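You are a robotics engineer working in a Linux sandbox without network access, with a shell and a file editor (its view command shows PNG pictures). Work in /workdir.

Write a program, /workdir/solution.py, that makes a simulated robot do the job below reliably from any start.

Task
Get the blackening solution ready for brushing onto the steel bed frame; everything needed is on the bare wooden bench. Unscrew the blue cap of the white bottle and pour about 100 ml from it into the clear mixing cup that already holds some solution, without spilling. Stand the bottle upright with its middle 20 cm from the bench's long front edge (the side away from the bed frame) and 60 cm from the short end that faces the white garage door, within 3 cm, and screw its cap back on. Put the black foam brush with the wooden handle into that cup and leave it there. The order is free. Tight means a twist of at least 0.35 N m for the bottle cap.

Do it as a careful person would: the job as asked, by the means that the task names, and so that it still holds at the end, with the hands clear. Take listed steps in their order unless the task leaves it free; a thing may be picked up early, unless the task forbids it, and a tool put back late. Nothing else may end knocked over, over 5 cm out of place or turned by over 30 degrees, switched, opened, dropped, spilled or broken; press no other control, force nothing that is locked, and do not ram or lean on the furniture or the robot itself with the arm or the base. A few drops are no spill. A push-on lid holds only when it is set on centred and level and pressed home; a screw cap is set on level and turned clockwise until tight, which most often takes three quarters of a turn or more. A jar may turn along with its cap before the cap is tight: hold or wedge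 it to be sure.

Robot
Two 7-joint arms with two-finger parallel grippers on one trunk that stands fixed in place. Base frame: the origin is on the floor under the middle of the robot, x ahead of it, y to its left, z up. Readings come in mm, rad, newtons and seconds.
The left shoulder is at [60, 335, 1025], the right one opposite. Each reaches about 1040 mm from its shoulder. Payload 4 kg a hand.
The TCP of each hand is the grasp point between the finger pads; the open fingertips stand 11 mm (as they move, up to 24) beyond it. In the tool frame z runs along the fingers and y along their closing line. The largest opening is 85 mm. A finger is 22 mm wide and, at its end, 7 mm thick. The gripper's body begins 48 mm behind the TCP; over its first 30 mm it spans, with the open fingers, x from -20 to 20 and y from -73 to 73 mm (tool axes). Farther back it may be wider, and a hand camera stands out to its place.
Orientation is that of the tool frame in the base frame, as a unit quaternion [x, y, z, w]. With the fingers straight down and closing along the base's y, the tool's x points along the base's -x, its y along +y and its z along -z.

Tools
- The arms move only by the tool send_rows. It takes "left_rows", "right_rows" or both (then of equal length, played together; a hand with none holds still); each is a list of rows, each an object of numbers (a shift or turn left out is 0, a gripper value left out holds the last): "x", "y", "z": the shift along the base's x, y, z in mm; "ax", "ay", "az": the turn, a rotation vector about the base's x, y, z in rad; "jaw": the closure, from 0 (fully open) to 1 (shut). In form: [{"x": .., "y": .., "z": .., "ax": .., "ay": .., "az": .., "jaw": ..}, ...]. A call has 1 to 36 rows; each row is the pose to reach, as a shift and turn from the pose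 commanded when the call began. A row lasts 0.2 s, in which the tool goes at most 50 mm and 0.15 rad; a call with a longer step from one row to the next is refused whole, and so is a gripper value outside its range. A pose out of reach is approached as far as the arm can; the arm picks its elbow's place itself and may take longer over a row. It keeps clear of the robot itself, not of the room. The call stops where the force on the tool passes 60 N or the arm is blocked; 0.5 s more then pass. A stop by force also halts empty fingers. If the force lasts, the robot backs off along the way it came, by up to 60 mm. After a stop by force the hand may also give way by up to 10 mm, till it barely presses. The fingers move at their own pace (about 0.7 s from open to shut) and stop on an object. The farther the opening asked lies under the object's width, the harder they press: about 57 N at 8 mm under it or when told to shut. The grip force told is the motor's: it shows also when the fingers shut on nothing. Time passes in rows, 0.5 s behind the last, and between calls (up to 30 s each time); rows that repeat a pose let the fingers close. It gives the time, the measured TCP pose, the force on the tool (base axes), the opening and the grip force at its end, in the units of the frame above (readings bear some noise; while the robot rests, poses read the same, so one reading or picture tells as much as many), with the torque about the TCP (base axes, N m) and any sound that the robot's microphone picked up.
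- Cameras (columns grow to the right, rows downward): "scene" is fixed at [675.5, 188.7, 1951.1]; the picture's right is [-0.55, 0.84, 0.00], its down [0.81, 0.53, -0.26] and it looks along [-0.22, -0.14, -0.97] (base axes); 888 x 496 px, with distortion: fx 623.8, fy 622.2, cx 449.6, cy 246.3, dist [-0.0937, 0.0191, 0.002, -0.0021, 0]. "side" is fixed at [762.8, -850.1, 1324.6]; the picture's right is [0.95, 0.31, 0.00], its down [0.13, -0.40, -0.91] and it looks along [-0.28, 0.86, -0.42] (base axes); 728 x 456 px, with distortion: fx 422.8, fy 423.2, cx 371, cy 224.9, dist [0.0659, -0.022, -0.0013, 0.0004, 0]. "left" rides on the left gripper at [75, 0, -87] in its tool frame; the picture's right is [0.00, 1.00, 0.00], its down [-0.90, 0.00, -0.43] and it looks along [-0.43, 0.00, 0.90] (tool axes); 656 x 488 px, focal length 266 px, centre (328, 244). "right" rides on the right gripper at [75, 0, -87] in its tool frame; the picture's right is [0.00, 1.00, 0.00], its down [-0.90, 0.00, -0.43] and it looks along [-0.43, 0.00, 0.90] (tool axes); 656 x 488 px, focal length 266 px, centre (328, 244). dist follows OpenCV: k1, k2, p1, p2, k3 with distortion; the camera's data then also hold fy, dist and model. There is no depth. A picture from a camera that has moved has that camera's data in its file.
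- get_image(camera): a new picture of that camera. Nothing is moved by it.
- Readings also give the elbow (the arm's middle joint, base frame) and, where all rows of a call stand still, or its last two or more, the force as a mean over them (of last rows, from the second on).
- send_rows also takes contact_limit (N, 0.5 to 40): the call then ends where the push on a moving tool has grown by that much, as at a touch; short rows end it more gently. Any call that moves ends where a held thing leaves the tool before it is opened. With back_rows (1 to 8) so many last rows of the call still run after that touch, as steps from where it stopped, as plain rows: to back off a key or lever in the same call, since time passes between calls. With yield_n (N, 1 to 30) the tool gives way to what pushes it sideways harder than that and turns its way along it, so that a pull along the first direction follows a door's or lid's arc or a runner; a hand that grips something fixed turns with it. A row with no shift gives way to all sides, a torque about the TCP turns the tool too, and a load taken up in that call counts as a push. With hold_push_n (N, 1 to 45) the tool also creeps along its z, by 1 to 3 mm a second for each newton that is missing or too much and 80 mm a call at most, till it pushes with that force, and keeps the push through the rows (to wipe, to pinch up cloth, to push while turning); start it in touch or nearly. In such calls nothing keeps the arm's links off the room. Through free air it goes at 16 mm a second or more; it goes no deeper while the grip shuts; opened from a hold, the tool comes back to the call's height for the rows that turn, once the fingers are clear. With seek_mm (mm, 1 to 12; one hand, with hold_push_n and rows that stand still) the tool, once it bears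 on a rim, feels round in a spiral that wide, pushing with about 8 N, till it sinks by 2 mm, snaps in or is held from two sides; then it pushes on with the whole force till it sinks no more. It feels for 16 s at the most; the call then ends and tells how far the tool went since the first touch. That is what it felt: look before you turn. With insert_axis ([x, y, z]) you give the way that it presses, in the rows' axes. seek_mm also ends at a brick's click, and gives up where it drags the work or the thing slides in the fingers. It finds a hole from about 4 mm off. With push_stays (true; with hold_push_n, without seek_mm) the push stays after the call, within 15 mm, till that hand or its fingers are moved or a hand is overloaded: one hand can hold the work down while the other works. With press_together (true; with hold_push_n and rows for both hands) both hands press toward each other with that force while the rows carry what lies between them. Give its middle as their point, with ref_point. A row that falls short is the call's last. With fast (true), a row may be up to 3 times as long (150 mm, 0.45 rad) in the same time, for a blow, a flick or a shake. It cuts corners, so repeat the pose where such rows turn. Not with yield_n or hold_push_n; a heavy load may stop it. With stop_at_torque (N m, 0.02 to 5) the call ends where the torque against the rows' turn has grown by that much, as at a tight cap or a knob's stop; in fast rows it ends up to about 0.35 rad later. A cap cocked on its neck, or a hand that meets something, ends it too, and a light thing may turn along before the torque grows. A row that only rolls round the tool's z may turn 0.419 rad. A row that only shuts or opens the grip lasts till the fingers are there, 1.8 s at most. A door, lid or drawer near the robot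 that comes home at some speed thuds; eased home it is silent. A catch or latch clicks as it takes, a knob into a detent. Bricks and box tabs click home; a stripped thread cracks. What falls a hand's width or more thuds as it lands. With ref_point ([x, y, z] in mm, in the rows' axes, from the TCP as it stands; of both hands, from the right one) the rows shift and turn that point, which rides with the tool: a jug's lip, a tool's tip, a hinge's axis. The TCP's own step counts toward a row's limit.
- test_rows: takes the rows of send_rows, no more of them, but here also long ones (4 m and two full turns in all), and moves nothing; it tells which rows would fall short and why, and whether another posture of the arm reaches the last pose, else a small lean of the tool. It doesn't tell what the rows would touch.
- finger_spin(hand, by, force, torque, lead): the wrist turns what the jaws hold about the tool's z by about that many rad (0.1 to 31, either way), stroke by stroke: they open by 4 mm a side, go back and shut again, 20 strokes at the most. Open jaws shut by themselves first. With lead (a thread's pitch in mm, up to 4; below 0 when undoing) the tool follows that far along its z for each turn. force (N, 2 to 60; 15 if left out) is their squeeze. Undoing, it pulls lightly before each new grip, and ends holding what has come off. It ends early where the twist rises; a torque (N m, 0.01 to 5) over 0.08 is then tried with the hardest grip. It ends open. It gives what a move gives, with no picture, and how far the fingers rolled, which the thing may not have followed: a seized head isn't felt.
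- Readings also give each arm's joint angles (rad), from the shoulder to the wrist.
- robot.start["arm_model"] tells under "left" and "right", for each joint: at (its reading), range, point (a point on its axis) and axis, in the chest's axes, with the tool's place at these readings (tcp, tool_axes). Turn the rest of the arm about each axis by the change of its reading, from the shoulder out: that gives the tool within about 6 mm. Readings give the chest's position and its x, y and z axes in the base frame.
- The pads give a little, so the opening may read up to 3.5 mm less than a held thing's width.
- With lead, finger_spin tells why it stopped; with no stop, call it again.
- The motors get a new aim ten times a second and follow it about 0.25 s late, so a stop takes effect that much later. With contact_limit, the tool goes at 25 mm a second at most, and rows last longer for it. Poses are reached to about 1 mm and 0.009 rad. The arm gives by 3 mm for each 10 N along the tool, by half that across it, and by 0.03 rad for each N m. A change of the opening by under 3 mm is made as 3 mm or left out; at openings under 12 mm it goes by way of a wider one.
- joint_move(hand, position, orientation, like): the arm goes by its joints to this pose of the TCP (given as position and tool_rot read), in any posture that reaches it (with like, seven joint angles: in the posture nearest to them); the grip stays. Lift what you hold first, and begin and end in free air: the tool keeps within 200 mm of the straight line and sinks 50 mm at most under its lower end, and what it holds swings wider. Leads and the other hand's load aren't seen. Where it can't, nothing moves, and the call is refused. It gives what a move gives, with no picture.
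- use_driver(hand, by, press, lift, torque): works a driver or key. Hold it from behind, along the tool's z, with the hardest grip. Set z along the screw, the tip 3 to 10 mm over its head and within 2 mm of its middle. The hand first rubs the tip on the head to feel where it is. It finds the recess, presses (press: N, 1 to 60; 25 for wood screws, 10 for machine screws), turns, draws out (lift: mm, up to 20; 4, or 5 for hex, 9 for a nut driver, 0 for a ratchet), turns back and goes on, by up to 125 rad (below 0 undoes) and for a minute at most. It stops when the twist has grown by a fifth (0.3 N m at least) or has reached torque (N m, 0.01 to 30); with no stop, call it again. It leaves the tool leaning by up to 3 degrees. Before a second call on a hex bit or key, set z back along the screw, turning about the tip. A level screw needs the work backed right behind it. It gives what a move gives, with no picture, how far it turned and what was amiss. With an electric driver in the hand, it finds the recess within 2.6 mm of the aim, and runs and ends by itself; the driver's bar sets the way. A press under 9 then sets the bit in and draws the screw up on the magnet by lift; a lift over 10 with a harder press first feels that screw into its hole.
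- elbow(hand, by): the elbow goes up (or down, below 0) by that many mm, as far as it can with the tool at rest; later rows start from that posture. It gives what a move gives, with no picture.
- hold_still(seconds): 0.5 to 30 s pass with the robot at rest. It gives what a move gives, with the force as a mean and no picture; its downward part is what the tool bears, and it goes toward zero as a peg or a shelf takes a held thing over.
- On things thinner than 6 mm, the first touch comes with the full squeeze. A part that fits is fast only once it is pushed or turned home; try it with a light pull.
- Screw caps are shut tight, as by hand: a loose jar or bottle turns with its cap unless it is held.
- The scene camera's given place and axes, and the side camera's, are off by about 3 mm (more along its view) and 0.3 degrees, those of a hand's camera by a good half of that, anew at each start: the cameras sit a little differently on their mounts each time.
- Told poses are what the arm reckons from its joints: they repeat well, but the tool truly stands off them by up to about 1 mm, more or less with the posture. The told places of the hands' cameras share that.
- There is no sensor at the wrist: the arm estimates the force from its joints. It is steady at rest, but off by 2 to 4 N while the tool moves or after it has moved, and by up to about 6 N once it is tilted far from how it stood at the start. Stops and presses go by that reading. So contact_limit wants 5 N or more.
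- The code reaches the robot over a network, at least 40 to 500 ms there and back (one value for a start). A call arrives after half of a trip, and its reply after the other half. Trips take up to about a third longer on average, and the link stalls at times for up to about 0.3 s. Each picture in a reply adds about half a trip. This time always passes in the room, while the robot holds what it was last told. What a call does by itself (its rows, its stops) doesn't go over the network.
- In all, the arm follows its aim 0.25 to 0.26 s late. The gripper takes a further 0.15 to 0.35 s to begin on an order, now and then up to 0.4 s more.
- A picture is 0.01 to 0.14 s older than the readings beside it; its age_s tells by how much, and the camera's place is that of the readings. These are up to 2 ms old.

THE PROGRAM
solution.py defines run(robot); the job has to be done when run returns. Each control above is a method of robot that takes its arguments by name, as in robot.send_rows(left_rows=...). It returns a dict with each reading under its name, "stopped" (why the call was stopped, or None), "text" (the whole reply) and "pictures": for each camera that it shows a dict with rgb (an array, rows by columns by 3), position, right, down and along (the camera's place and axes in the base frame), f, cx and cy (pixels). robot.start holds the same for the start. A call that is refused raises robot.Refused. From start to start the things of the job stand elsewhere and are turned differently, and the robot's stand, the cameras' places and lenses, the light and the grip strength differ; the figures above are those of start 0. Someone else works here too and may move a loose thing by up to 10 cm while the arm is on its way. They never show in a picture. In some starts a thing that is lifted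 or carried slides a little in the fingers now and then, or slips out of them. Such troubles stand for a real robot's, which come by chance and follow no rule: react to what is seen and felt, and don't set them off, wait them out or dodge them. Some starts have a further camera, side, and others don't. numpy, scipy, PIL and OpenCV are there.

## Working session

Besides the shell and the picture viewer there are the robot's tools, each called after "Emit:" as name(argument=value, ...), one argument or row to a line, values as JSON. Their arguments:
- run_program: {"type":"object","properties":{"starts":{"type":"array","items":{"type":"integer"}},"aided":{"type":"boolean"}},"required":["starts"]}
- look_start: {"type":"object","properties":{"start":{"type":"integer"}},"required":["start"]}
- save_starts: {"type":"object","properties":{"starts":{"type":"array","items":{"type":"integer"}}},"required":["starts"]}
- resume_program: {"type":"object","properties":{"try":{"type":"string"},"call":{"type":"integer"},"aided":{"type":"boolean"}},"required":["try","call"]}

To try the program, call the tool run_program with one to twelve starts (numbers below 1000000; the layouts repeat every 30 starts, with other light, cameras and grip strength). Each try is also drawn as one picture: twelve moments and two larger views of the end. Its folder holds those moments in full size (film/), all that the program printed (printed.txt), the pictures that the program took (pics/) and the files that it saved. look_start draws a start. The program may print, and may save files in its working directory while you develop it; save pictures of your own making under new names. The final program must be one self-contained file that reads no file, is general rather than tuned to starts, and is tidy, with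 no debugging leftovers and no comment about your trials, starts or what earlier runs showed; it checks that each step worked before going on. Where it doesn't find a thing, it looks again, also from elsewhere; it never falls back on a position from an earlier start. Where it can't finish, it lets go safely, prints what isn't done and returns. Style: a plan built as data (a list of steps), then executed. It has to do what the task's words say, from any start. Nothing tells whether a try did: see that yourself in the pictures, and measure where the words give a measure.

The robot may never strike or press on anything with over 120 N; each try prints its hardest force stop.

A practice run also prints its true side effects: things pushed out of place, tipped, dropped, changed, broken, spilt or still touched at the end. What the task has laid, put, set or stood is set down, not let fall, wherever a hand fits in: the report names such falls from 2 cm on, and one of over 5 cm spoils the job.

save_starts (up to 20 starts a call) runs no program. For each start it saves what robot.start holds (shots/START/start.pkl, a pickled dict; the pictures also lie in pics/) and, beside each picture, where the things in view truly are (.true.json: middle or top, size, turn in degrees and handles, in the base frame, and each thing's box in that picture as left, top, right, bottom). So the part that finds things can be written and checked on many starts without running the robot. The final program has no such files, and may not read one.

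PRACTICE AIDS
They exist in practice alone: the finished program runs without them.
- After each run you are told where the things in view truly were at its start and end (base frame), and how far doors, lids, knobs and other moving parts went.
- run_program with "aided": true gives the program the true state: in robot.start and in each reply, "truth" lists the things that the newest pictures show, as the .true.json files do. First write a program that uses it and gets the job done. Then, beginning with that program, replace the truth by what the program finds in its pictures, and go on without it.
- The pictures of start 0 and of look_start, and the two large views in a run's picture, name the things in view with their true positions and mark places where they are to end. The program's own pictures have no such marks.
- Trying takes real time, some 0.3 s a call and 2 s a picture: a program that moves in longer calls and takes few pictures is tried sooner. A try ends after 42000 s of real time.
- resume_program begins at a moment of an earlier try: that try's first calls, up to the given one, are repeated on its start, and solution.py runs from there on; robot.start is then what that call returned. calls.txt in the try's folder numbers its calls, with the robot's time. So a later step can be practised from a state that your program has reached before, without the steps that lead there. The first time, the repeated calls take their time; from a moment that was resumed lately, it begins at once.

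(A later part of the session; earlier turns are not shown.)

```bash
cd /workdir && cat src/a_head.py src/b_arm.py src/c_view.py
```

```text
"""Gets the blackening solution ready: uncap the bottle, pour 100 ml, cap it, stand it in its place, put the brush in.

The left hand holds the bottle from the side. The right hand works the cap, and watches the level in the cup with its
camera while the left one pours. Whichever hand reaches better takes the brush. Lengths are in mm and angles in rad,
in the base frame.
"""
from collections import namedtuple

import cv2
import numpy as np
from scipy import ndimage
from scipy.spatial.transform import Rotation

# What is asked.
POUR_ML = 100.0
GOAL_FROM_FRONT, GOAL_FROM_END = 200.0, 600.0
CAP_TWIST = 0.55

# The things. Outlines are (height, radius).
BENCH_TOP = 800.0
BOTTLE = np.array([(0, 36), (114, 36), (138, 27.5), (151, 13.4), (168, 13.4)])
BOTTLE_RADIUS, NECK_TOP, NECK_RADIUS = 36.0, 168.0, 13.4
CAP_TOP, CAP_HEIGHT, CAP_RADIUS = 171.0, 16.0, 16.5
CUP = np.array([(0, 38.5), (60, 43.5), (118, 49.0)])
CUP_FLOOR, RIM_HEIGHT, RIM_RADIUS = 4.0, 123.0, 52.0
BRUSH_LENGTH, FOAM_LENGTH, FOAM_WIDTH, FOAM_HEIGHT, HANDLE_RADIUS = 175.0, 65.0, 50.0, 16.0, 5.5

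UP = np.array([0.0, 0.0, 1.0])
rad = np.radians


np.set_printoptions(precision=2, suppress=True, linewidth=170)  #dbg
def note(*a): print(*a, file=NOTES, flush=True)  #dbg
NOTES = open("notes.txt", "w")  #dbg
class Trouble(Exception):
    """A step did not work."""


class NoWay(Trouble):
    """The room, as far as it is known, leaves no way for a move."""


class Refusal(Trouble):
    """The robot has not taken a call."""


# ---------------------------------------------------------------- geometry

def norm(v):
    return np.linalg.norm(v, axis=-1)


def heading(yaw):
    yaw = np.asarray(yaw, float)
    return np.stack([np.cos(yaw), np.sin(yaw), np.zeros_like(yaw)], -1)


def wrap(angle):
    return (angle + np.pi) % (2 * np.pi) - np.pi


def turn(axis, angle):
    """Rotation matrices about unit axes; both arguments broadcast."""
    v = np.asarray(axis, float) * np.asarray(angle, float)[..., None]
    return Rotation.from_rotvec(v.reshape(-1, 3)).as_matrix().reshape(v.shape + (3,))


def turn_vector(R):
    return Rotation.from_matrix(R.reshape(-1, 3, 3)).as_rotvec().reshape(R.shape[:-1])


def apply(R, v):
    return (R @ np.asarray(v, float)[..., None])[..., 0]


def tool_axes(yaw, pitch, roll=0.0):
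    """The tool pointing toward yaw, pitch below level; unrolled, its camera is on top."""
    return turn(UP, yaw) @ turn((0, 1, 0), np.pi / 2 + np.asarray(pitch)) @ turn(UP, np.pi + np.asarray(roll))


def on_bench(xy, height=0.0):
    xy = np.asarray(xy, float)[..., :2]
    return np.concatenate([xy, np.zeros_like(xy[..., :1])], -1) + (BENCH_TOP + np.asarray(height))[..., None] * UP


def level(poses, height=FOAM_HEIGHT / 2):
    """The frames of the level brush at (x, y, direction of the foam); it lies on the bench unless it is higher."""
    return on_bench(poses, height), turn(UP, poses[..., 2])


def grid(*axes):
    """All combinations of the values, one flat array for each axis."""
    return [a.ravel() for a in np.meshgrid(*axes, indexing="ij")]


def place_balls(balls, p, R):
    """Balls (x, y, z, radius) of a body, with that body at the poses p, R."""
    centres = p[..., None, :] + balls[:, :3] @ np.swapaxes(R, -1, -2)
    return np.concatenate([centres, np.broadcast_to(balls[:, 3:], centres.shape[:-1] + (1,))], -1)


def rings(outline, foot, axes=np.eye(3)):
    """Points round a body with this outline."""
    circle = heading(rad(np.arange(0, 360, 22.5)))
    return foot + np.vstack([height * UP + radius * circle for height, radius in outline]) @ axes.T


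def finger_reach(opening):
    """How far the fingertips stand beyond the TCP."""
    return np.sqrt(57.15 ** 2 - (opening / 2 - 5.2) ** 2) - 32.3


def hand_balls(opening, fingers=True):
    """The hand and wrist as balls in the tool frame."""
    half, tip = opening / 2, finger_reach(opening)
    balls = [(0, 0, -70, 26), (0, 0, -104, 40), (0, 0, -140, 43), (80, 0, -101, 22), (-46, 0, -101, 24),
             (0, 0, -185, 48), (0, 0, -230, 48), (0, 0, -270, 50), (0, 0, -310, 58)]
    for s in (-1, 1):
        balls += [(64, 26 * s, -153, 24), (0, (half + 15) * s, tip - 56, 21), (0, (38 + 0.4 * half) * s, -76, 22)]
        if fingers:
            balls += [(0, (half + 4) * s, tip - 9, 12), (0, (half + 6) * s, tip - 29, 13)]
    return np.array(balls, float)


def hand_blocks(opening):
    """The parts of the hand that its own camera sees, as convex bodies in the tool frame."""
    half, tip = opening / 2, finger_reach(opening)
    blocks = [[(20, -45, -52), (20, 45, -52), (38, -45, -76), (38, 45, -76)]]
    for s in (-1, 1):
        blocks += [[(12, s * (half - 1), tip + 1), (12, s * (half + 8), tip + 1),
                    (12, s * (half - 1), tip - 38), (12, s * (half + 15), tip - 38)],
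                   [(15, s * (half - 1), tip - 38), (15, s * (half + 30), tip - 44), (15, s * (half + 60), -76),
                    (20, s * (half - 2), tip - 50), (20, s * 8, -76)]]
    return [np.vstack([block, np.multiply(block, (-1, 1, 1))]) for block in blocks]


class Arm:
    """One arm's kinematics, from the model that the robot tells."""

    def __init__(self, start, name):
        model = start["arm_model"][name]
        axes, chest = np.array(start["chest axes"]), np.array(start["chest position"])
        self.zero = np.array(model["at"])
        self.limit = np.array(model["range"])[:, 1]
        self.points = np.array(model["point"]) @ axes + chest
        self.axes = np.array(model["axis"]) @ axes
        self.axes /= norm(self.axes)[:, None]
        self.tcp = np.array(model["tcp"]) @ axes + chest
        self.tool = Rotation.from_matrix((np.array(model["tool_axes"]) @ axes).T).as_matrix()
        self.shoulder = np.append(self.points[0, :2], self.points[1, 2])
        links = np.diff([self.points[1], self.points[3], self.points[5], self.tcp], axis=0)
        self.lengths = norm(links)
        mast = [(-50, 0, z, 60) for z in range(850, 1700, 100)]
        mounts = [(self.shoulder[0], side * self.shoulder[1], z, 60) for side in (-1, 1) for z in (820, 900)]
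        self.stand = np.array(mast + mounts)
        self.sense = np.ones(7)
        self.sense[::2] = np.sign(np.sum(self.axes[::2] * np.vstack([UP, links]), 1))

    def forward(self, q):
        """TCP, tool axes and elbow at these joint angles."""
        R, shift = np.eye(3), np.zeros(3)
        for j in range(7):
            point = apply(R, self.points[j]) + shift
            if j == 3:
                elbow = point
            R = R @ turn(self.axes[j], q[..., j] - self.zero[j])
            shift = point - apply(R, self.points[j])
        return apply(R, self.tcp) + shift, R @ self.tool, elbow

    def solve(self, p, R):
        """Joint angles with the elbow up, the elbow, and the ease: how far (mm) the pose is from any limit."""
        upper, fore, tool = self.lengths
        span = p - tool * R[..., 2] - self.shoulder
        length = norm(span)
        q1 = np.arctan2(span[..., 1], span[..., 0])
        q4 = np.arccos(np.clip((length ** 2 - upper ** 2 - fore ** 2) / (2 * upper * fore), -1, 1))
        q2 = np.arctan2(norm(span[..., :2]), span[..., 2]) - np.arctan2(fore * np.sin(q4), upper + fore * np.cos(q4))
        M = np.swapaxes(turn(UP, q1) @ turn((0, 1, 0), q2 + q4), -1, -2) @ R @ turn(UP, np.pi)
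        level = 1 - 2 * R[..., 2, 2] ** 2
        bend = np.where(M[..., 0, 2] < 0.9 * level * np.abs(M[..., 1, 2]), -1.0, 1.0)
        q5 = np.arctan2(bend * M[..., 1, 2], bend * M[..., 0, 2])
        q6 = bend * np.arccos(np.clip(M[..., 2, 2], -1, 1))
        q7 = np.arctan2(bend * M[..., 2, 1], -bend * M[..., 2, 0])
        q = np.stack([q1, q2, np.zeros_like(q1), q4, q5, q6, q7], -1) * self.sense
        elbow = self.shoulder + upper * (np.sin(q2)[..., None] * heading(q1) + np.cos(q2)[..., None] * UP)
        ease = np.minimum(1.5 * (upper + fore - length), 150 * (self.limit - np.abs(q)).min(-1))
        return q, elbow, ease

    def balls(self, p, R, elbow, hand):
        """The hand's balls at these poses, with the forearm and the upper arm."""
        wrist = p - self.lengths[2] * R[..., 2]
        share = np.array([0.25, 0.5, 0.75, 1.0])[:, None]
        centres = np.concatenate([wrist[..., None, :] + share * (elbow - wrist)[..., None, :],
                                  elbow[..., None, :] + 0.8 * share * (self.shoulder - elbow)[..., None, :]], -2)
        links = np.concatenate([centres, np.full(centres.shape[:-1] + (1,), 60.0)], -1)
        return np.concatenate([place_balls(hand, p, R), links], -2)


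class Bench:
    """The bench top: its front corner on the garage door's side, and the direction away from its front edge."""

    def __init__(self, corner, yaw):
        self.corner, self.yaw = np.asarray(corner, float), yaw
        self.axes = np.array([heading(yaw)[:2], heading(yaw - np.pi / 2)[:2]])

    def point(self, from_front, from_end):
        return self.corner + np.stack([from_front, from_end], -1) @ self.axes

    def measure(self, xy):
        """Distances from the front edge and from the end."""
        return (np.asarray(xy)[..., :2] - self.corner) @ self.axes.T


class Room:
    """What the arms have to keep clear of: the bench, the clutter on it and the things of the job."""
    CELL, FIRST, SHAPE = 10.0, np.array([-100.0, -200.0, 0.0]), (75, 170, 50)

    def __init__(self, bench):
        self.bench = bench
        self.heights, self.distance = np.zeros(self.SHAPE[:2]), np.full(self.SHAPE, 1000.0)
        self.bottle = self.cup = self.brush = self.cap = None
        self.dipped = False

    def set_clutter(self, heights):
        """Low heights count as flat, since a flat thing hides as much wood as a low tent over it would."""
        self.heights = heights
        likely = np.interp(heights, (0, 20, 140, 200, 240), (0, 15, 25, 200, 240))
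        free = np.arange(self.SHAPE[2]) * self.CELL >= likely[..., None]
        if not free.all():
            self.distance = ndimage.distance_transform_edt(free) * self.CELL - self.CELL / 2

    def cells(self):
        """The bench points that the clutter's heights belong to."""
        index = np.indices(self.SHAPE[:2]) * self.CELL
        return self.bench.point(index[0] + self.FIRST[0], index[1] + self.FIRST[1])

    def posts(self, skip):
        """The things of the job as upright cylinders (x, y, radius, height)."""
        posts = []
        if self.bottle is not None and "bottle" not in skip:
            posts += [(*self.bottle, BOTTLE_RADIUS, 140), (*self.bottle, CAP_RADIUS, CAP_TOP)]
        if self.cup is not None and "cup" not in skip:
            posts += [(*self.cup, RIM_RADIUS + 2, RIM_HEIGHT + 2)]
            if self.dipped:
                posts += [(*self.cup, RIM_RADIUS + 25, BRUSH_LENGTH + 15)]
        if self.cap is not None and "cap" not in skip:
            posts += [(*self.cap, CAP_RADIUS, CAP_HEIGHT)]
        if self.brush is not None and "brush" not in skip:
            for along, radius in ((-78, 10), (-58, 10), (-38, 10), (-18, 10), (2, 10), (42, 31), (68, 31)):
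                posts += [(*(self.brush[:2] + along * heading(self.brush[2])[:2]), radius, FOAM_HEIGHT)]
        return posts

    def clearance(self, balls, skip=()):
        """The least gap between each set of balls and the room, leaving out what skip names."""
        flat, height = self.bench.measure(balls), balls[..., 2] - BENCH_TOP
        index = (np.concatenate([flat, height[..., None]], -1) - self.FIRST) / self.CELL
        gap = ndimage.map_coordinates(self.distance, np.moveaxis(index, -1, 0), order=1, mode="nearest")
        if "bench" not in skip:
            gap = np.minimum(gap, height)
        for x, y, radius, top in self.posts(skip):
            side, above = norm(balls[..., :2] - (x, y)) - radius, height - top
            outside = np.hypot(np.maximum(side, 0), np.maximum(above, 0))
            gap = np.minimum(gap, outside + np.minimum(np.maximum(side, above), 0))
        return (gap - balls[..., 3]).min(-1)


def gap_between(balls, others):
    """The least gap between each set of balls and one other set."""
    x, y, z, radius = np.ascontiguousarray(np.moveaxis(balls, -1, 0), np.float32)
    gap = np.full(x.shape, np.inf, np.float32)
    for ox, oy, oz, other_radius in np.asarray(others, np.float32):
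        np.minimum(gap, np.sqrt((x - ox) ** 2 + (y - oy) ** 2 + (z - oz) ** 2) - other_radius, out=gap)
    return (gap - radius).min(-1)


# ---------------------------------------------------------------- seeing

CLIPPED = 249


def ramp(value, low, high):
    return np.clip((value - low) / (high - low), 0, 1)


class View:
    """One picture with its camera, leaving out what the convex bodies in_front hide.

    Colours are scaled so that the bench's wood always looks the same.
    """
    WOOD = np.array([205.0, 176.0, 134.0])

    def __init__(self, picture, in_front=()):
        self.origin = np.array(picture["position"], float)
        self.axes = np.array([picture["right"], picture["down"], picture["along"]], float)
        self.focal = np.array([picture["f"], picture.get("fy", picture["f"])], float)
        self.centre = np.array([picture["cx"], picture["cy"]], float) - 0.5
        self.lens = np.array(picture.get("dist", np.zeros(5)), float)
        rgb = cv2.GaussianBlur(np.asarray(picture["rgb"], np.float32), (0, 0), 0.7)
        self.size = np.array(rgb.shape[1::-1])
        clipped = rgb.max(2) > CLIPPED
        rgb = rgb * self.balance(rgb)
        self.light = light = rgb.mean(2)
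        self.warmth = warmth = (rgb[..., 0] - rgb[..., 2]) / (rgb.sum(2) + 30)
        self.wood = np.maximum(ramp(warmth, 0.085, 0.11) * ramp(warmth, 0.21, 0.18) * ramp(light, 100, 130), clipped)
        self.white = ramp(warmth, 0.105, 0.08) * ramp(warmth, -0.02, 0.005) * ramp(light, 90, 135)
        self.blue = ramp(warmth, 0.005, -0.035)
        self.cool = ramp(warmth, 0.09, 0.05) * ramp(light, 200, 170)
        self.dark = ramp(light, 100, 75) * ramp(warmth, -0.05, -0.02)
        self.tone = np.log(light + 15)
        self.slopes = np.dstack([cv2.Sobel(channel, cv2.CV_32F, dx, 1 - dx, scale=1 / 8)
                                 for dx in (1, 0) for channel in (self.tone, 4 * cv2.GaussianBlur(warmth, (0, 0), 1))])
        self.open = np.zeros(light.shape, np.float32)
        self.open[1:-1, 1:-1] = 1
        for points in in_front:
            pixels = self.project(points)
            pixels = pixels[pixels[:, 0] > -999]
            if len(pixels) > 2:
                cv2.fillConvexPoly(self.open, cv2.convexHull(np.round(pixels).astype(np.int32)), 0)

    def balance(self, rgb):
        """Channel gains, from the warmest of the pixels that look at bench height in front of the robot."""
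        v, u = np.mgrid[0:self.size[1]:4, 0:self.size[0]:4].reshape(2, -1)
        rays = np.c_[(np.c_[u, v] - self.centre) / self.focal, np.ones(len(u))] @ self.axes
        hits = self.origin + rays * (BENCH_TOP - self.origin[2]) / np.minimum(rays[:, 2:], -1e-3)
        ahead = np.all((hits[:, :2] > (430, -800)) & (hits[:, :2] < (1300, 600)), 1)
        colours = rgb[v, u][ahead]
        if len(colours) < 100:
            return np.float32(1)
        colours = colours[colours[:, 0] >= 0.65 * np.percentile(colours[:, 0], 95)]
        if np.sum(colours.max(1) <= CLIPPED) >= 30:
            colours = colours[colours.max(1) <= CLIPPED]
        excess = colours[:, 0] - colours[:, 2]
        top = np.percentile(excess, 95)
        return (self.WOOD / np.maximum(np.median(colours[excess >= top - 0.25 * abs(top)], 0), 40)).astype(np.float32)

    def project(self, points):
        """Pixels of points; those behind the camera or far outside its view come out as -1000."""
        c = (np.asarray(points) - self.origin) @ self.axes.T
        x, y = np.moveaxis(c[..., :2] / np.maximum(c[..., 2:], 1e-3), -1, 0)
        r2 = np.minimum(x * x + y * y, 9.0)
        k1, k2, p1, p2, k3 = self.lens
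        gain = 1 + r2 * (k1 + r2 * (k2 + r2 * k3))
        bent = np.stack([x * gain + 2 * p1 * x * y + p2 * (r2 + 2 * x * x),
                         y * gain + 2 * p2 * x * y + p1 * (r2 + 2 * y * y)], -1)
        return np.where((r2 < 3.5)[..., None], bent * self.focal + self.centre, -1000.0)

    def inside(self, pixels):
        return self.at(self.open, pixels) > 0.99

    @staticmethod
    def at(image, pixels):
        """The image's values at the pixels, 0 outside it."""
        flat = np.asarray(pixels, np.float32).reshape(-1, 2)
        rows = np.concatenate([flat, np.zeros((1024 - len(flat) % 1024, 2), np.float32)]).reshape(-1, 1024, 2)
        values = cv2.remap(image, rows, None, cv2.INTER_LINEAR).reshape((-1,) + image.shape[2:])
        return values[:len(flat)].reshape(pixels.shape[:-1] + image.shape[2:])

    def sample(self, image, points):
        return self.at(image, self.project(points))

    def grain(self, point):
        """The size of a pixel at that point."""
        return norm(point - self.origin) / self.focal[0]

    def across(self, points, along):
        """Pixels of points on a curve, and the unit normals of its image."""
        pixels = self.project(points)
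        tangent = self.project(points + 0.5 * along) - pixels
        return pixels, tangent[..., ::-1] * (1, -1) / (norm(tangent)[..., None] + 1e-9)

    def contrast(self, pixels, normal):
        """How fast the colour changes at the pixels, along the normals."""
        slopes = self.at(self.slopes, pixels)
        return norm(slopes[..., :2] * normal[..., :1] + slopes[..., 2:] * normal[..., 1:])

    def edge(self, curve, faint=0.05):
        """How well (0 to 1) the picture shows an edge along a curve, by the part of it that lies in view."""
        points, along, real = curve
        pixels, normal = self.across(points, along)
        strength = self.contrast(pixels, normal)
        return self.mean(strength / (strength + faint), real & self.inside(pixels))

    def band(self, curve, half_width):
        """How well the picture shows edges on both sides of a curve."""
        points, along, real = curve
        pixels, normal = self.across(points, along)
        aside = normal * (half_width / self.grain(points))[..., None]
        strength = np.sqrt(self.contrast(pixels + aside, normal) * self.contrast(pixels - aside, normal))
        return self.mean(strength / (strength + 0.1), real & self.inside(pixels + aside) & self.inside(pixels - aside))

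    def ridge(self, curve, half_width):
        """How well the picture shows a bright line along a curve."""
        points, along, real = curve
        pixels, normal = self.across(points, along)
        aside = normal * np.maximum(1.0 + half_width / self.grain(points), 2.0)[..., None]
        rise = self.at(self.tone, pixels) - (self.at(self.tone, pixels + aside) + self.at(self.tone, pixels - aside)) / 2
        return self.mean(rise / (np.abs(rise) + 0.15), real & self.inside(pixels + aside) & self.inside(pixels - aside))

    def share(self, image, points):
        """The mean of an image over the points that lie in view."""
        pixels = self.project(points)
        return self.mean(self.at(image, pixels), self.inside(pixels), 0.9)

    @staticmethod
    def mean(values, valid, least=0.6):
        return (values * valid).sum(-1) / np.maximum(valid.sum(-1), least * valid.shape[-1])


class Round:
    """Round bodies (a foot point and an axis each) as a camera sees them; angle 0 faces the camera."""

    def __init__(self, view, foot, axis=UP):
        self.foot, self.axis = foot[..., None, :], np.broadcast_to(axis, foot.shape)[..., None, :]
        to_camera = view.origin - self.foot
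        self.camera_height = np.sum(to_camera * self.axis, -1)
        flat = to_camera - self.camera_height[..., None] * self.axis
        self.camera_radius = norm(flat) + 1e-6
        self.front = flat / self.camera_radius[..., None]
        self.side = np.cross(self.axis, self.front)

    def spoke(self, angle):
        return np.cos(angle)[..., None] * self.front + np.sin(angle)[..., None] * self.side

    def points(self, height, radius, angle):
        height, radius = np.asarray(height, float), np.asarray(radius, float)
        return self.foot + height[..., None] * self.axis + radius[..., None] * self.spoke(angle)

    def hoop(self, height, radius, first=-180, last=180, count=24):
        """A curve round the body between two angles in degrees."""
        angle = rad(first + (np.arange(count) + 0.5) * (last - first) / count)
        return self.points(height, radius, angle), self.spoke(angle + np.pi / 2), True

    def flanks(self, outline, heights):
        """The two curves along which the body stands out against what is behind it."""
        height, hand = grid(heights, (-1, 1))
        radius = np.interp(height, *outline.T)
        slope = (np.interp(height + 0.1, *outline.T) - radius) / 0.1
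        cosine = (radius - slope * (height - self.camera_height)) / self.camera_radius
        angle = hand * np.arccos(np.clip(cosine, -1, 1))
        return self.points(height, radius, angle), self.axis + slope[:, None] * self.spoke(angle), np.abs(cosine) < 0.95


def best_of(score, poses):
    values = np.concatenate([score(poses[i:i + 4000]) for i in range(0, len(poses), 4000)])
    return poses[np.argmax(values)], values.max()


def polish(score, pose, steps, rounds=4):
    """Climbs to the best score near a pose on ever finer grids."""
    pattern = np.stack(grid(*[np.linspace(-1, 1, 7)] * len(pose)), -1)
    for k in range(rounds):
        pose, value = best_of(score, pose + pattern * np.asarray(steps) * 0.45 ** k)
    return pose, value
```

```bash
cd /workdir && sed -n 268,470p src/g_job.py
```

```text
        ends = np.c_[np.tile(spot, (len(yaws), 1)), 0 * yaws, yaws]
        costs += np.abs(yaws - start[3]) / 8
        place, way = best_carry(self.left, self.grip, start, ends, costs, "bring the bottle there")
        self.carry(*way)
        self.set_down(place)
        self.left.go(*side_approach(self.room.bottle, place[3], STAND_OFF), step=20)
        xy = self.spot("bottle", self.left.view(), spot, 30)
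        if xy is None or norm(xy - spot) > 20:
            raise Trouble("the bottle does not stand where it should")
        self.left.park()

    def place_bottle(self):
        self.take_bottle()
        self.right.park()
        self.update()
        offsets = np.vstack([r * heading(rad(np.arange(0, 360, 45.0)))[:, :2] for r in (0, 8, 16)])
        spots = self.room.bench.point(GOAL_FROM_FRONT, GOAL_FROM_END) + offsets
        self.leave_bottle(spots, strain(standing_gap(self.room, spots), 2, 10) + norm(offsets) / 16)

    def stand_bottle_aside(self):
        if self.grip is not None:
            spots = self.room.bench.point(*grid(np.arange(80, 230, 20.0), np.arange(150, 800, 30.0)))
            self.leave_bottle(spots, strain(standing_gap(self.room, spots), 10, 130) + norm(spots - self.left.p[:2]) / 1500)

    # ------------------------------------------------------------ the cap

    def look_down(self, view, score, xy):
        """The place of a round top under the right hand."""
        found, value = find_round(score, view, self.room, xy, 20)
        note("top", found, "%.2f" % value, xy)  #dbg
        if value < 0.4:
            raise Trouble("what the hand came for is not under it")
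        return found

    def reach_round_cap(self, score, xy, top, wrist):
        """Brings the open fingers round the cap; two looks from opposite sides cancel the camera's own error."""
        right, over, half_turn = self.right, on_bench(xy, top + CAP_LOOK), np.copysign(np.pi, wrist)
        right.grip(CAP_OPENING)
        right.travel(over, right.upright(over, wrist - half_turn))
        first = self.look_down(right.view(), score, xy)
        right.roll(half_turn * right.arm.sense[6])
        second = self.look_down(right.view(), score, xy)
        if norm(first - second) > 10:
            raise Trouble("the two looks at the cap disagree")
        xy, R = (first + second) / 2, tool_axes(np.arctan2(right.R[1, 0], right.R[0, 0]), np.pi / 2)
        self.cap_aim = (on_bench(second) - on_bench(xy)) @ R
        right.go(on_bench(xy, top + CAP_GRIP + np.array([60, 26])), R, step=15)
        if right.touch(on_bench(xy, top + CAP_GRIP), force=10, step=4):
            right.go(on_bench(xy, top + CAP_LOOK), R, step=15)
            raise Trouble("the fingers met something on their way round the cap")

    def holds_cap(self):
        return abs(self.right.width - 2 * CAP_RADIUS) < 4 and self.right.read("grasp_force") > 5

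    def see_cap(self, view):
        """Where the right camera sees the held cap, from where it belongs, in tool axes."""
        p, R = self.right.p, self.right.R
        shift, value = find_within(lambda s: held_cap_score(view, p + (s + (CAP_GRIP + CAP_HEIGHT) * UP) @ R.T, -R[:, 2]),
                                   (-10, -4, -22), (10, 4, 16), (1, 0.7, 1.5))
        note("cap in hand", shift, "%.2f" % value, self.right.width)  #dbg
        if value < 0.3 or not self.holds_cap():
            raise Trouble("the cap is not in the hand")
        return shift

    def spin(self, **how):
        """Turns the cap. Tells why that has stopped."""
        text = self.link.call("finger_spin", hand="right", force=40, **how)["text"]
        note("spin", how, self.right.p, self.right.width, self.right.read("joint angles"), text[text.find("fingers rolled"):].replace("\n", " | "))  #dbg
        self.check_bottle()
        return text.partition("stopped:")[2].strip()

    def cap_level(self):
        """How high the left camera sees the cap on the held bottle; endless where it sees none."""
        view, place = self.left.view(), self.bottle_place()
        seat = on_bench(place, CAP_TOP - CAP_HEIGHT)
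        foot, value = find_within(lambda p: worn_cap_score(view, p), seat - (16, 16, 8), seat + (16, 16, 14), (1.5, 1.5, 1))
        note("cap seen at", foot - on_bench(place), "%.2f" % value)  #dbg
        return foot[2] if value > 0.35 else np.inf

    def unscrew(self):
        right = self.right
        if self.cap_seat is None:
            self.cap_seat = self.cap_level()
        self.reach_round_cap(top_score, self.bottle_place()[:2], CAP_TOP, -WRIST_END)
        for _ in range(3):
            self.spin(by=-14.0, torque=1.5, lead=-3.0)
            if self.holds_cap():
                break
        else:
            raise Trouble("the cap has not come off")
        right.load = CAP_BALLS
        right.go(on_bench(right.p, CAP_TOP + 60), step=8)
        self.see_bottle()
        if self.capped:
            raise Trouble("the cap is still on the neck")

    def lay_cap(self):
        """Lays the cap on the bench if the right hand has it."""
        right = self.right
        if right.load is CAP_BALLS:
            xy = plan_cap_spot(right)
            right.travel(on_bench(xy, 75), right.upright(on_bench(xy, 75)))
            shift = self.see_cap(right.view())
            right.go(on_bench(xy, CAP_HEIGHT + CAP_GRIP + max(shift[2], 0) + 14), step=15)
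            right.touch(on_bench(xy, CAP_HEIGHT + CAP_GRIP + 1), force=8)
            note("cap laid", right.p)  #dbg
            right.grip(CAP_OPENING)
            right.load, self.room.cap = NO_BALLS, xy
            right.go(on_bench(xy, CAP_HEIGHT + CAP_LOOK), step=20)
            self.room.cap = self.look_down(right.view(), loose_cap_score, xy)

    def take_cap(self):
        right = self.right
        self.reach_round_cap(loose_cap_score, self.locate("cap"), CAP_HEIGHT + BENCH_SHY, WRIST_END)
        right.grip(CAP_SQUEEZE)
        self.cap_sight = self.see_cap(right.view())
        if abs(self.cap_sight[0]) > 7:
            raise Trouble("the cap is not in the middle of the fingers")
        right.load, self.room.cap = CAP_BALLS, None
        right.go(on_bench(right.p, CAP_LOOK), step=12)

    def uncap(self):
        if self.right.load is not CAP_BALLS:
            self.stand_for_work()
            if self.capped:
                self.unscrew()
        self.lay_cap()
        if self.room.cap is None:
            self.search("cap")

    def set_cap_on(self):
        """Brings the held cap down over the neck and leaves it there, with the fingers round it."""
        right, xy = self.right, self.bottle_place()[:2]
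        over, on_rim = on_bench(xy, CAP_TOP + CAP_LOOK), NECK_TOP + CAP_HEIGHT + CAP_GRIP + BENCH_SHY
        R = right.upright(over, WRIST_END)
        right.travel(over, R)
        for _ in range(2):
            view = right.view()
            slide = self.see_cap(view) - self.cap_sight
            if slide[2] < -11:
                raise Trouble("the cap has slid too far between the fingers")
            xy = self.look_down(view, mouth_score, xy)
            over[:2] = xy - (R @ (self.cap_aim + slide * (abs(slide[0]) > 2.5, 0, 0)))[:2]
            right.go(over, R)
        right.go(on_bench(over, on_rim + slide[2] + 6), R, step=12)
        self.left.view()  #dbg
        reply = right.send([{}] * 3, hold_push_n=9, seek_mm=4)
        note("seek", right.p, right.read("force"), reply["stopped"], reply["text"][-200:].replace("\n", " | "))  #dbg
        slide = self.see_cap(right.view()) - self.cap_sight
        note("sunk %.1f" % (BENCH_TOP + on_rim + slide[2] - right.p[2]))  #dbg
        if right.p[2] > BENCH_TOP + on_rim + slide[2] - 5:
            right.go(over, R, step=12)
            raise Trouble("the cap has not gone over the neck")
        right.load, self.capped = NO_BALLS, True
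        if norm(slide) > 4:
            right.grip(CAP_OPENING)
            right.go(right.p + R @ (slide * (1, 0, 1)), step=8)

    def recap(self):
        right = self.right
        self.lay_cap()
        self.take_bottle()
        if not self.capped and not self.search("cap"):
            self.stand_bottle_aside()
            self.locate("cap")
        self.stand_for_work()
        if self.capped:
            self.unscrew()
            self.lay_cap()
        self.take_cap()
        self.set_cap_on()
        for _ in range(3):
            why = self.spin(by=14.0, torque=CAP_TWIST, lead=3.0)
            if why:
                break
        right.grip(CAP_OPENING)
        right.go(on_bench(right.p, CAP_TOP + CAP_LOOK), step=15)
        if "twist" not in why or not self.cap_level() < min(self.cap_seat + 2.5, BENCH_TOP + CAP_TOP):
            raise Trouble("the cap has not gone home")
        right.park()

    # ------------------------------------------------------------ pouring

    def watch(self):
        """The right camera's view, without what the bottle hides."""
        foot, axes = self.grip.thing(self.left.p, self.left.R)
        return self.right.view(rings(BOTTLE[:4] + (0, 4), foot, axes), rings(BOTTLE[3:] + (2, 5), foot, axes))

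    def stand_by_cup(self):
        """Has the bottle beside the cup and the right camera over it. Gives the heading and the side for pouring."""
        left, right, room = self.left, self.right, self.room
        right.park()
        self.take_bottle()
        if self.bottle_slide() > 16:
            self.stand_for_work()
        from_above = self.spot("cup", self.update(), room.cup, 125)
        if room.cup is None:
            self.locate("cup")
        yaw, side, way, watch = plan_pour(left, right, self.grip, self.bottle_place(), self.spurned)
        self.carry(*way)
        left.go(*pour_poses(self.grip, room.cup, yaw, side, 0.0), step=15)
        right.travel(*watch)
        self.see_bottle()
```

```bash
cd /workdir && cat src/d_find.py
```

```text
def most_agreeing(values, width):
    """Which of the values lie in the fullest window of that width."""
    order = np.sort(values)
    first = order[np.argmax(np.searchsorted(order, order + width) - np.arange(len(order)))]
    return (values >= first) & (values <= first + width)


def find_bench(views):
    """The bench by its front edge and its left end, or None where the views don't show both."""
    step = 3.0
    cells = np.stack(np.meshgrid(np.arange(250, 1100, step), np.arange(-1000, 1100, step), indexing="ij"), -1)
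    fronts, ends = [np.zeros((0, 2))], [np.zeros((0, 2))]
    for view in views:
        pixels = view.project(on_bench(cells))
        seen = view.inside(pixels)
        parts, count = ndimage.label(ndimage.binary_opening(view.at(view.wood, pixels) > 0.5, iterations=3))
        if count == 0:
            continue
        top = parts == 1 + np.argmax(np.bincount(parts.ravel())[1:])
        j = np.flatnonzero(top.any(0))
        i = top.argmax(0)[j]
        fronts.append(cells[i, j][(i > 4) & seen[i - 4, j]] - (step / 2, 0))
        i = np.flatnonzero(top.any(1))
        j = top.shape[1] - 1 - top[:, ::-1].argmax(1)[i]
        ends.append(cells[i, j][seen[i, np.minimum(j + 6, top.shape[1] - 1)]] + (0, step / 2))
    fronts, ends = np.vstack(fronts), np.vstack(ends)
    if len(fronts) < 150 or len(ends) < 30:
        return None
    yaw = max(rad(np.arange(-25, 25, 0.25)), key=lambda a: most_agreeing(fronts @ heading(a)[:2], 12).sum())
    fronts = fronts[most_agreeing(fronts @ heading(yaw)[:2], 16)]
    yaw = -np.arctan(np.polyfit(fronts[:, 1], fronts[:, 0], 1)[0])
    back, left = heading(yaw)[:2], heading(yaw + np.pi / 2)[:2]
    front = np.mean(fronts @ back)
    ends = ends[(ends @ back < front + 300) & (ends @ left > np.percentile(fronts @ left, 99) - 30)] @ left
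    if len(ends) < 25 or most_agreeing(ends, 16).sum() < 25:
        return None
    return Bench(front * back + ends[most_agreeing(ends, 16)].mean() * left, yaw)


def find_clutter(views, room):
    """How high other things than those of the job may stand on each bench cell; the first view is from above."""
    cells = room.cells()
    bare = np.any([view.sample(view.wood, on_bench(cells)) >= 0.5 for view in views], 0)
    hull = cv2.convexHull(np.argwhere(ndimage.binary_opening(bare, iterations=2))[:, ::-1].astype(np.int32))
    covered = ndimage.binary_erosion(cv2.fillConvexPoly(np.zeros(bare.shape, np.uint8), hull, 1))
    covered &= np.all(room.bench.measure(cells) > 15, -1)
    eye = views[0].origin
    for x, y, radius, top in room.posts(()):
        for height in np.linspace(0, top, 6):
            behind = eye[:2] + ((x, y) - eye[:2]) * (eye[2] - BENCH_TOP) / (eye[2] - BENCH_TOP - height)
            covered &= norm(cells - behind) > 1.15 * radius + 12
    return carve(views, room, 240.0 * covered)


def carve(views, room, heights):
    """The heights, cut down to where one of the views sees bare wood through them."""
    cells, carved, covered = room.cells(), np.zeros(heights.shape), heights > 0
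    for level in np.arange(0, heights.max(), 20.0):
        for view in views:
            covered[covered] = view.sample(view.wood, on_bench(cells[covered], level)) < 0.5
        covered = ndimage.binary_opening(covered & (heights > level), np.ones((2, 2)))
        carved[covered] = level + 20
    return carved


CAP = np.array([(0, CAP_RADIUS), (CAP_HEIGHT, CAP_RADIUS)])


def cap_score(view, foot, axis=UP):
    """How well the blue cap fits, with the middle of its lower edge at each foot."""
    cap = Round(view, foot, axis)
    from_above = ramp(np.abs(cap.camera_height - CAP_HEIGHT / 2) / cap.camera_radius, 0.3, 0.8)[..., 0]
    angle = rad(np.arange(-150, 181, 30.0))
    blue = (from_above * view.share(view.blue, cap.points(CAP_HEIGHT, 11, angle))
            + (1 - from_above) * view.share(view.blue, cap.points(8, CAP_RADIUS, angle / 3.5)))
    edges = (2 * view.edge(cap.hoop(CAP_HEIGHT, CAP_RADIUS, 100, 260, 12)) * from_above
             + 2 * view.edge(cap.flanks(CAP, np.arange(2.0, 15, 3))) * (1 - from_above)
             + view.edge(cap.hoop(0, CAP_RADIUS, -75, 75, 12)))
    return (0.25 + 0.75 * blue) * edges / 3


def held_cap_score(view, foot, axis):
    """How well the cap fits, for the camera of the hand that holds it."""
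    cap = Round(view, foot, axis)
    blue = view.share(view.blue, cap.points(CAP_HEIGHT, 13, rad(np.arange(0, 360, 30.0))))
    top, skirt = cap.hoop(CAP_HEIGHT, CAP_RADIUS - 0.5, count=36), cap.hoop(0, CAP_RADIUS - 0.5, -55, 55, 12)
    return (0.5 + 0.5 * blue) * (2 * view.edge(top, 0.1) + view.edge(skirt, 0.1)) / 3


def worn_cap_score(view, foot):
    """How well the upright cap fits, for the camera of the hand that holds the bottle."""
    cap = Round(view, foot)
    blue = view.share(view.blue, cap.points(CAP_HEIGHT / 2, CAP_RADIUS, rad(np.arange(-50, 51, 10.0))))
    edges = (view.edge(cap.hoop(0, CAP_RADIUS, -65, 65, 20), 0.15) + view.edge(cap.flanks(CAP, np.arange(2, 15, 1.5)), 0.15)
             + 0.5 * view.edge(cap.hoop(CAP_HEIGHT, CAP_RADIUS - 0.5, 100, 260, 12), 0.15))
    return (0.25 + 0.75 * blue) * edges / 2.5


def body_score(view, foot):
    """How well the bottle's white body fits, with the middle of its bottom at each foot."""
    body = Round(view, foot)
    height, angle = grid((128, 136, 143), rad(np.arange(-60, 61, 30.0)))
    from_above = ramp((body.camera_height - 120) / body.camera_radius, 1.5, 3)[..., 0]
    angle = angle * (1 + from_above[..., None])
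    white = view.share(view.white, body.points(height, np.interp(height, *BOTTLE.T), angle))
    edges = (view.edge(body.hoop(120, BOTTLE_RADIUS, 70, 290, 16)) * from_above
             + view.edge(body.flanks(BOTTLE, np.linspace(10, 153, 18))) * (1 - from_above))
    return (0.2 + 0.8 * white ** 2) * edges


def held_score(view, foot, axis):
    """How well the bottle's shoulder and top fit, with or without the cap, for the camera of the hand that holds it."""
    body = Round(view, foot, axis)
    mouth = body.hoop(NECK_TOP, NECK_RADIUS - 0.6)
    neck = (0.5 * view.ridge(mouth, 0.6) + 0.35 * view.edge(mouth)
            + 0.4 * view.edge(body.flanks(BOTTLE, np.linspace(154, 166, 5))))
    top = np.maximum(neck, cap_score(view, foot + (CAP_TOP - CAP_HEIGHT) * axis, axis))
    return 0.55 * view.edge(body.flanks(BOTTLE, np.linspace(96, 153, 26))) + 0.45 * top


def wears_cap(view, foot, axis):
    """Whether the top of the bottle's neck is much darker than its shoulder."""
    body, angles = Round(view, foot, axis), rad(np.arange(-30, 31, 10.0))
    neck, shoulder = (view.sample(view.light, body.points(height, np.interp(height, *BOTTLE.T), angles)).mean()
                      for height in (NECK_TOP - 4, 140))
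    return neck < 0.55 * shoulder


def mouth_score(view, xy):
    """How well the standing bottle's open mouth fits each place, seen from above."""
    neck = Round(view, on_bench(xy))
    dark = view.share(view.dark, neck.points(NECK_TOP, 0.6 * NECK_RADIUS, rad(np.arange(0, 360, 30.0))))
    return (0.25 + 0.75 * dark) * view.edge(neck.hoop(NECK_TOP, NECK_RADIUS - 1.2))


def top_score(view, xy):
    """How well the cap on the standing bottle fits each place."""
    return cap_score(view, on_bench(xy, CAP_TOP - CAP_HEIGHT))


def loose_cap_score(view, xy):
    return cap_score(view, on_bench(xy))


def bottle_score(view, xy):
    return np.sqrt(body_score(view, on_bench(xy)) * top_score(view, xy))


def open_bottle_score(view, xy):
    from_above = view.origin[2] > BENCH_TOP + NECK_TOP + 80
    body = body_score(view, on_bench(xy))
    return np.sqrt(body * mouth_score(view, xy)) if from_above else body


def cup_score(view, xy):
    """How well the cup fits each place, by its rim and its far wall; the liquid may mirror a lamp."""
    cup = Round(view, on_bench(xy))
    height, angle = grid((70, 90, 110), rad(np.arange(140, 221, 20.0)))
    cool = view.share(view.cool, cup.points(height, 0.9 * np.interp(height, *CUP.T), angle))
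    from_side = ramp(cup.camera_radius / cup.camera_height, 0.5, 1.2)[..., 0]
    rim = view.ridge(cup.hoop(RIM_HEIGHT, RIM_RADIUS, count=36), 3.0)
    wall = view.edge(cup.flanks(CUP, np.arange(10.0, 115, 8))) + 0.5 * view.edge(cup.hoop(0, CUP[0, 1], -60, 60, 10))
    return (0.25 + 0.75 * cool) * (rim * (1 - 0.6 * from_side) + 0.5 * wall * from_side)


def rim_score(view, xy):
    """How well the cup fits each place, for a camera that looks into it from nearby."""
    cup = Round(view, on_bench(xy))
    height, angle = grid((60, 80, 100), rad(np.arange(140, 221, 20.0)))
    wall = 1 - view.share(view.wood, cup.points(height, np.interp(height, *CUP.T), angle))
    rim = cup.hoop(RIM_HEIGHT, RIM_RADIUS, count=36)
    return wall * (0.7 * view.band(rim, 2.0) + 0.35 * view.ridge(rim, 3.0)
                   + 0.2 * view.edge(cup.flanks(CUP, np.arange(10.0, 60, 5))))


def foam_score(view, xy):
    """How much a dark patch of the foam's size stands alone on the wood at each place."""
    ring = heading(rad(np.arange(0, 360, 30.0)))
    centre = on_bench(xy, FOAM_HEIGHT / 2)[..., None, :]
    return view.share(view.dark, centre + np.vstack([3 * ring[::3], 19 * ring])) * view.share(view.wood, centre + 56 * ring)


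class Brush:
    """Brushes by their frames: the origin is the middle, x runs along the handle to the foam, y across the foam."""
    TIP, ROOT, HALF, FACE = BRUSH_LENGTH / 2, BRUSH_LENGTH / 2 - FOAM_LENGTH, FOAM_WIDTH / 2, FOAM_HEIGHT / 2

    def __init__(self, middle, axes):
        self.middle, self.axes = middle[..., None, :], np.swapaxes(axes, -1, -2)

    def points(self, along, aside=(0,), above=0):
        return self.middle + np.stack(grid(along, aside, (above,)), -1) @ self.axes

    def lengthwise(self, *place):
        return self.points(*place), self.axes[..., :1, :], True

    def crosswise(self, *place):
        return self.points(*place), self.axes[..., 1:2, :], True


def brush_score(view, poses):
    """How well the whole lying brush fits each pose."""
    brush = Brush(*level(poses))
    tip, root, half = brush.TIP, brush.ROOT, brush.HALF
    foam = np.linspace(root + 6, tip - 6, 5)
    dark = view.share(view.dark, brush.points(foam, np.linspace(5 - half, half - 5, 5), 4))
    sides = view.edge(brush.lengthwise(foam, (-half, half), 2))
    ends = view.edge(brush.crosswise((root, tip), (5 - half, 13 - half, half - 13, half - 5)))
    stretch = np.linspace(6 - tip, root - 8, 12)
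    flanked = np.maximum(*(view.share(view.dark, brush.points(stretch, (aside,))) for aside in (-14, 14)))
    axis = brush.lengthwise(stretch)
    handle = view.ridge(axis, 1.3 * HANDLE_RADIUS) * view.share(view.wood, axis[0]) * (1 - 0.8 * flanked)
    return dark ** 2 * (0.25 * sides + 0.15 * ends + 0.8 * handle)


def handle_score(view, poses):
    """How well the handle with its free end fits each pose, for a camera close by."""
    brush = Brush(*level(poses))
    last, rest, beyond = (view.band(brush.lengthwise(np.linspace(*stretch, 8) - brush.TIP), HANDLE_RADIUS)
                          for stretch in ((2, 16), (22, 85), (-18, -4)))
    return np.sqrt(rest * np.maximum(last - 0.7 * beyond, 0))


def near_brush_score(view, poses):
    """How well the handle and the foam's root fit each pose, for a camera close by."""
    brush = Brush(*level(poses))
    root, aside = brush.ROOT, (-20, -12, 12, 20)
    dark = view.share(view.dark, brush.points((root + 3, root + 9), aside, 4))
    bare = 1 - view.share(view.dark, brush.points((root - 14, root - 20), aside))
    sides = view.edge(brush.lengthwise((root + 4, root + 10), (-brush.HALF, brush.HALF), 4))
    end = view.edge(brush.crosswise((root,), aside, -7))
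    return dark * bare * (0.15 * sides + 0.3 * end + handle_score(view, poses))


def held_brush_score(view, middle, axes):
    """How well the brush fits each frame, for the camera of the hand that holds the handle's end."""
    brush = Brush(middle, axes)
    flat, across = np.linspace(brush.ROOT + 3, brush.TIP - 14, 8), (-21, -16, -11, 11, 16, 21)
    handle = brush.lengthwise(brush.ROOT - np.linspace(4, 40, 8))
    pixels = view.project(brush.points(flat[::2], across, brush.FACE))
    darker = view.share(view.tone, handle[0])[..., None] - view.at(view.tone, pixels)
    curves = (brush.lengthwise(flat, (-brush.HALF,), brush.FACE), brush.lengthwise(flat, (brush.HALF,), brush.FACE),
              brush.crosswise((brush.TIP,), across), brush.crosswise((brush.ROOT,), across, -brush.FACE))
    outline = sum(view.edge(curve, 0.1) for curve in curves) + view.band(handle, HANDLE_RADIUS)
    return view.mean(ramp(darker, 0.15, 0.45), view.inside(pixels)) * outline / 5


def foam_in_cup(view, cup):
    """Whether a camera that looks down into the cup sees black foam there, and not just the blue liquid."""
    spots = on_bench(cup + np.stack(grid(*[np.arange(-24, 25, 3.0)] * 2), -1), FOAM_LENGTH)
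    note("foam share %.2f" % view.share(view.dark * ramp(view.light, 80, 60), spots))  #dbg
    return view.share(view.dark * ramp(view.light, 80, 60), spots) > 0.13


def places(room, near, radius, step):
    """A grid of bench points round a place, or over the front part of the bench where there is none."""
    if near is None:
        return room.bench.point(*grid(np.arange(0, 420, step), np.arange(0, 1400, step)))
    offsets = np.arange(-radius, radius + step, step)
    return np.stack(grid(offsets, offsets), -1) + near[:2]


def find_round(score, view, room, near=None, radius=0):
    """The best place for a round thing, and its score."""
    middle = room.bench.point(150, 600) if near is None else near
    step = np.clip(2.2 * view.grain(on_bench(middle, 100)), 1.0, 4.0)
    xy, _ = best_of(lambda p: score(view, p), places(room, near, radius, step))
    return polish(lambda p: score(view, p), xy, (2 * step, 2 * step))


def find_brush(view, room, near=None, radius=0):
    """The best pose for the brush, and its score."""
    spots = places(room, near, radius + BRUSH_LENGTH / 2, 5.0)
    values = foam_score(view, spots)
    step = np.clip(2.0 * view.grain(on_bench(spots[np.argmax(values)])), 1.5, 3.0)
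    dx, dy, yaw = grid(np.arange(-9, 9.1, step), np.arange(-9, 9.1, step), rad(np.arange(0, 360, 3.0)))
    offsets = np.c_[np.c_[dx, dy] - (BRUSH_LENGTH - FOAM_LENGTH) / 2 * heading(yaw)[:, :2], yaw]
    found = [] if near is None else [polish(lambda p: brush_score(view, p), near, (14, 14, 0.15), 5)]
    for _ in range(12):
        spot = spots[np.argmax(values)]
        pose, _ = best_of(lambda p: brush_score(view, p), np.append(spot, 0) + offsets)
        found.append(polish(lambda p: brush_score(view, p), pose, (4, 4, 0.06)))
        values[norm(spots - spot) < 35] = 0
        if values.max() < 0.2:
            break
    return max(found, key=lambda f: f[1])


def find_near(score, pose, *offsets):
    """The best pose on a grid of offsets from a pose, polished, and its score."""
    pose, _ = best_of(score, pose + np.stack(grid(*offsets), -1))
    return polish(score, pose, [1.2 * (axis[1] - axis[0]) for axis in offsets], 3)


def find_within(score, low, high, steps):
    """The best pose between two bounds, by ever closer samples round the best ones so far, and its score."""
    random = np.random.default_rng(0)
    poses = random.uniform(low, high, (8000, len(low)))
    values = score(poses)
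    for k in range(6):
        best = np.argsort(values)[-(200 >> k):]
        near = random.choice(poses[best], 2000) + random.normal(0, np.multiply(steps, 0.7 ** k), (2000, len(low)))
        poses, values = np.vstack([poses[best], near]), np.append(values[best], score(near))
    return poses[np.argmax(values)], values.max()


def find_level(view, cup):
    """The height at which the liquid meets the cup's far wall, seen over the rim, and how clear (0 to 1) that is."""
    heights, angles = np.arange(8, 95, 0.25), rad(np.arange(100, 261, 2.5))
    wall = Round(view, on_bench(cup))
    points = wall.points(heights[:, None], np.interp(heights, *CUP.T)[:, None] - 1, angles)
    pixels, normal = view.across(points, wall.spoke(angles + np.pi / 2))
    share = (BENCH_TOP + RIM_HEIGHT - points[..., 2:]) / (view.origin[2] - points[..., 2:])
    seen = view.inside(pixels) & (norm((points + share * (view.origin - points))[..., :2] - cup) < RIM_RADIUS - 7)
    strength = view.contrast(pixels, normal)
    profile = view.mean(strength / (strength + 0.15), seen, 0.2)
    k = np.argmax(profile)
    near = slice(max(k - 16, 0), k + 17)
    weights = np.maximum(profile[near] - 0.7 * profile[k], 1e-9)
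    return np.sum(heights[near] * weights) / weights.sum(), profile[k] - np.median(profile)


def cup_volume(level):
    """The millilitres in the cup at that level."""
    heights = np.linspace(0, level, 50)
    return np.pi * np.mean(np.interp(heights, *CUP.T) ** 2) * level / 1000


def retained(tilt):
    """The millilitres that the bottle can hold at that tilt."""
    heights = np.arange(1.5, NECK_TOP, 1.0)
    radii = np.interp(heights, *BOTTLE.T) - 1
    chord = np.clip(((NECK_TOP - heights) / np.tan(tilt) - (NECK_RADIUS - 1)) / radii, -1, 1)
    return np.sum(radii ** 2 * (np.pi - np.arccos(chord) + chord * np.sqrt(1 - chord ** 2))) / 1000


def tilt_for(millilitres):
    """The tilt at which the bottle holds just so much."""
    tilts = rad(np.arange(112, 39, -1.0))
    return np.interp(millilitres, [retained(tilt) for tilt in tilts], tilts)
```

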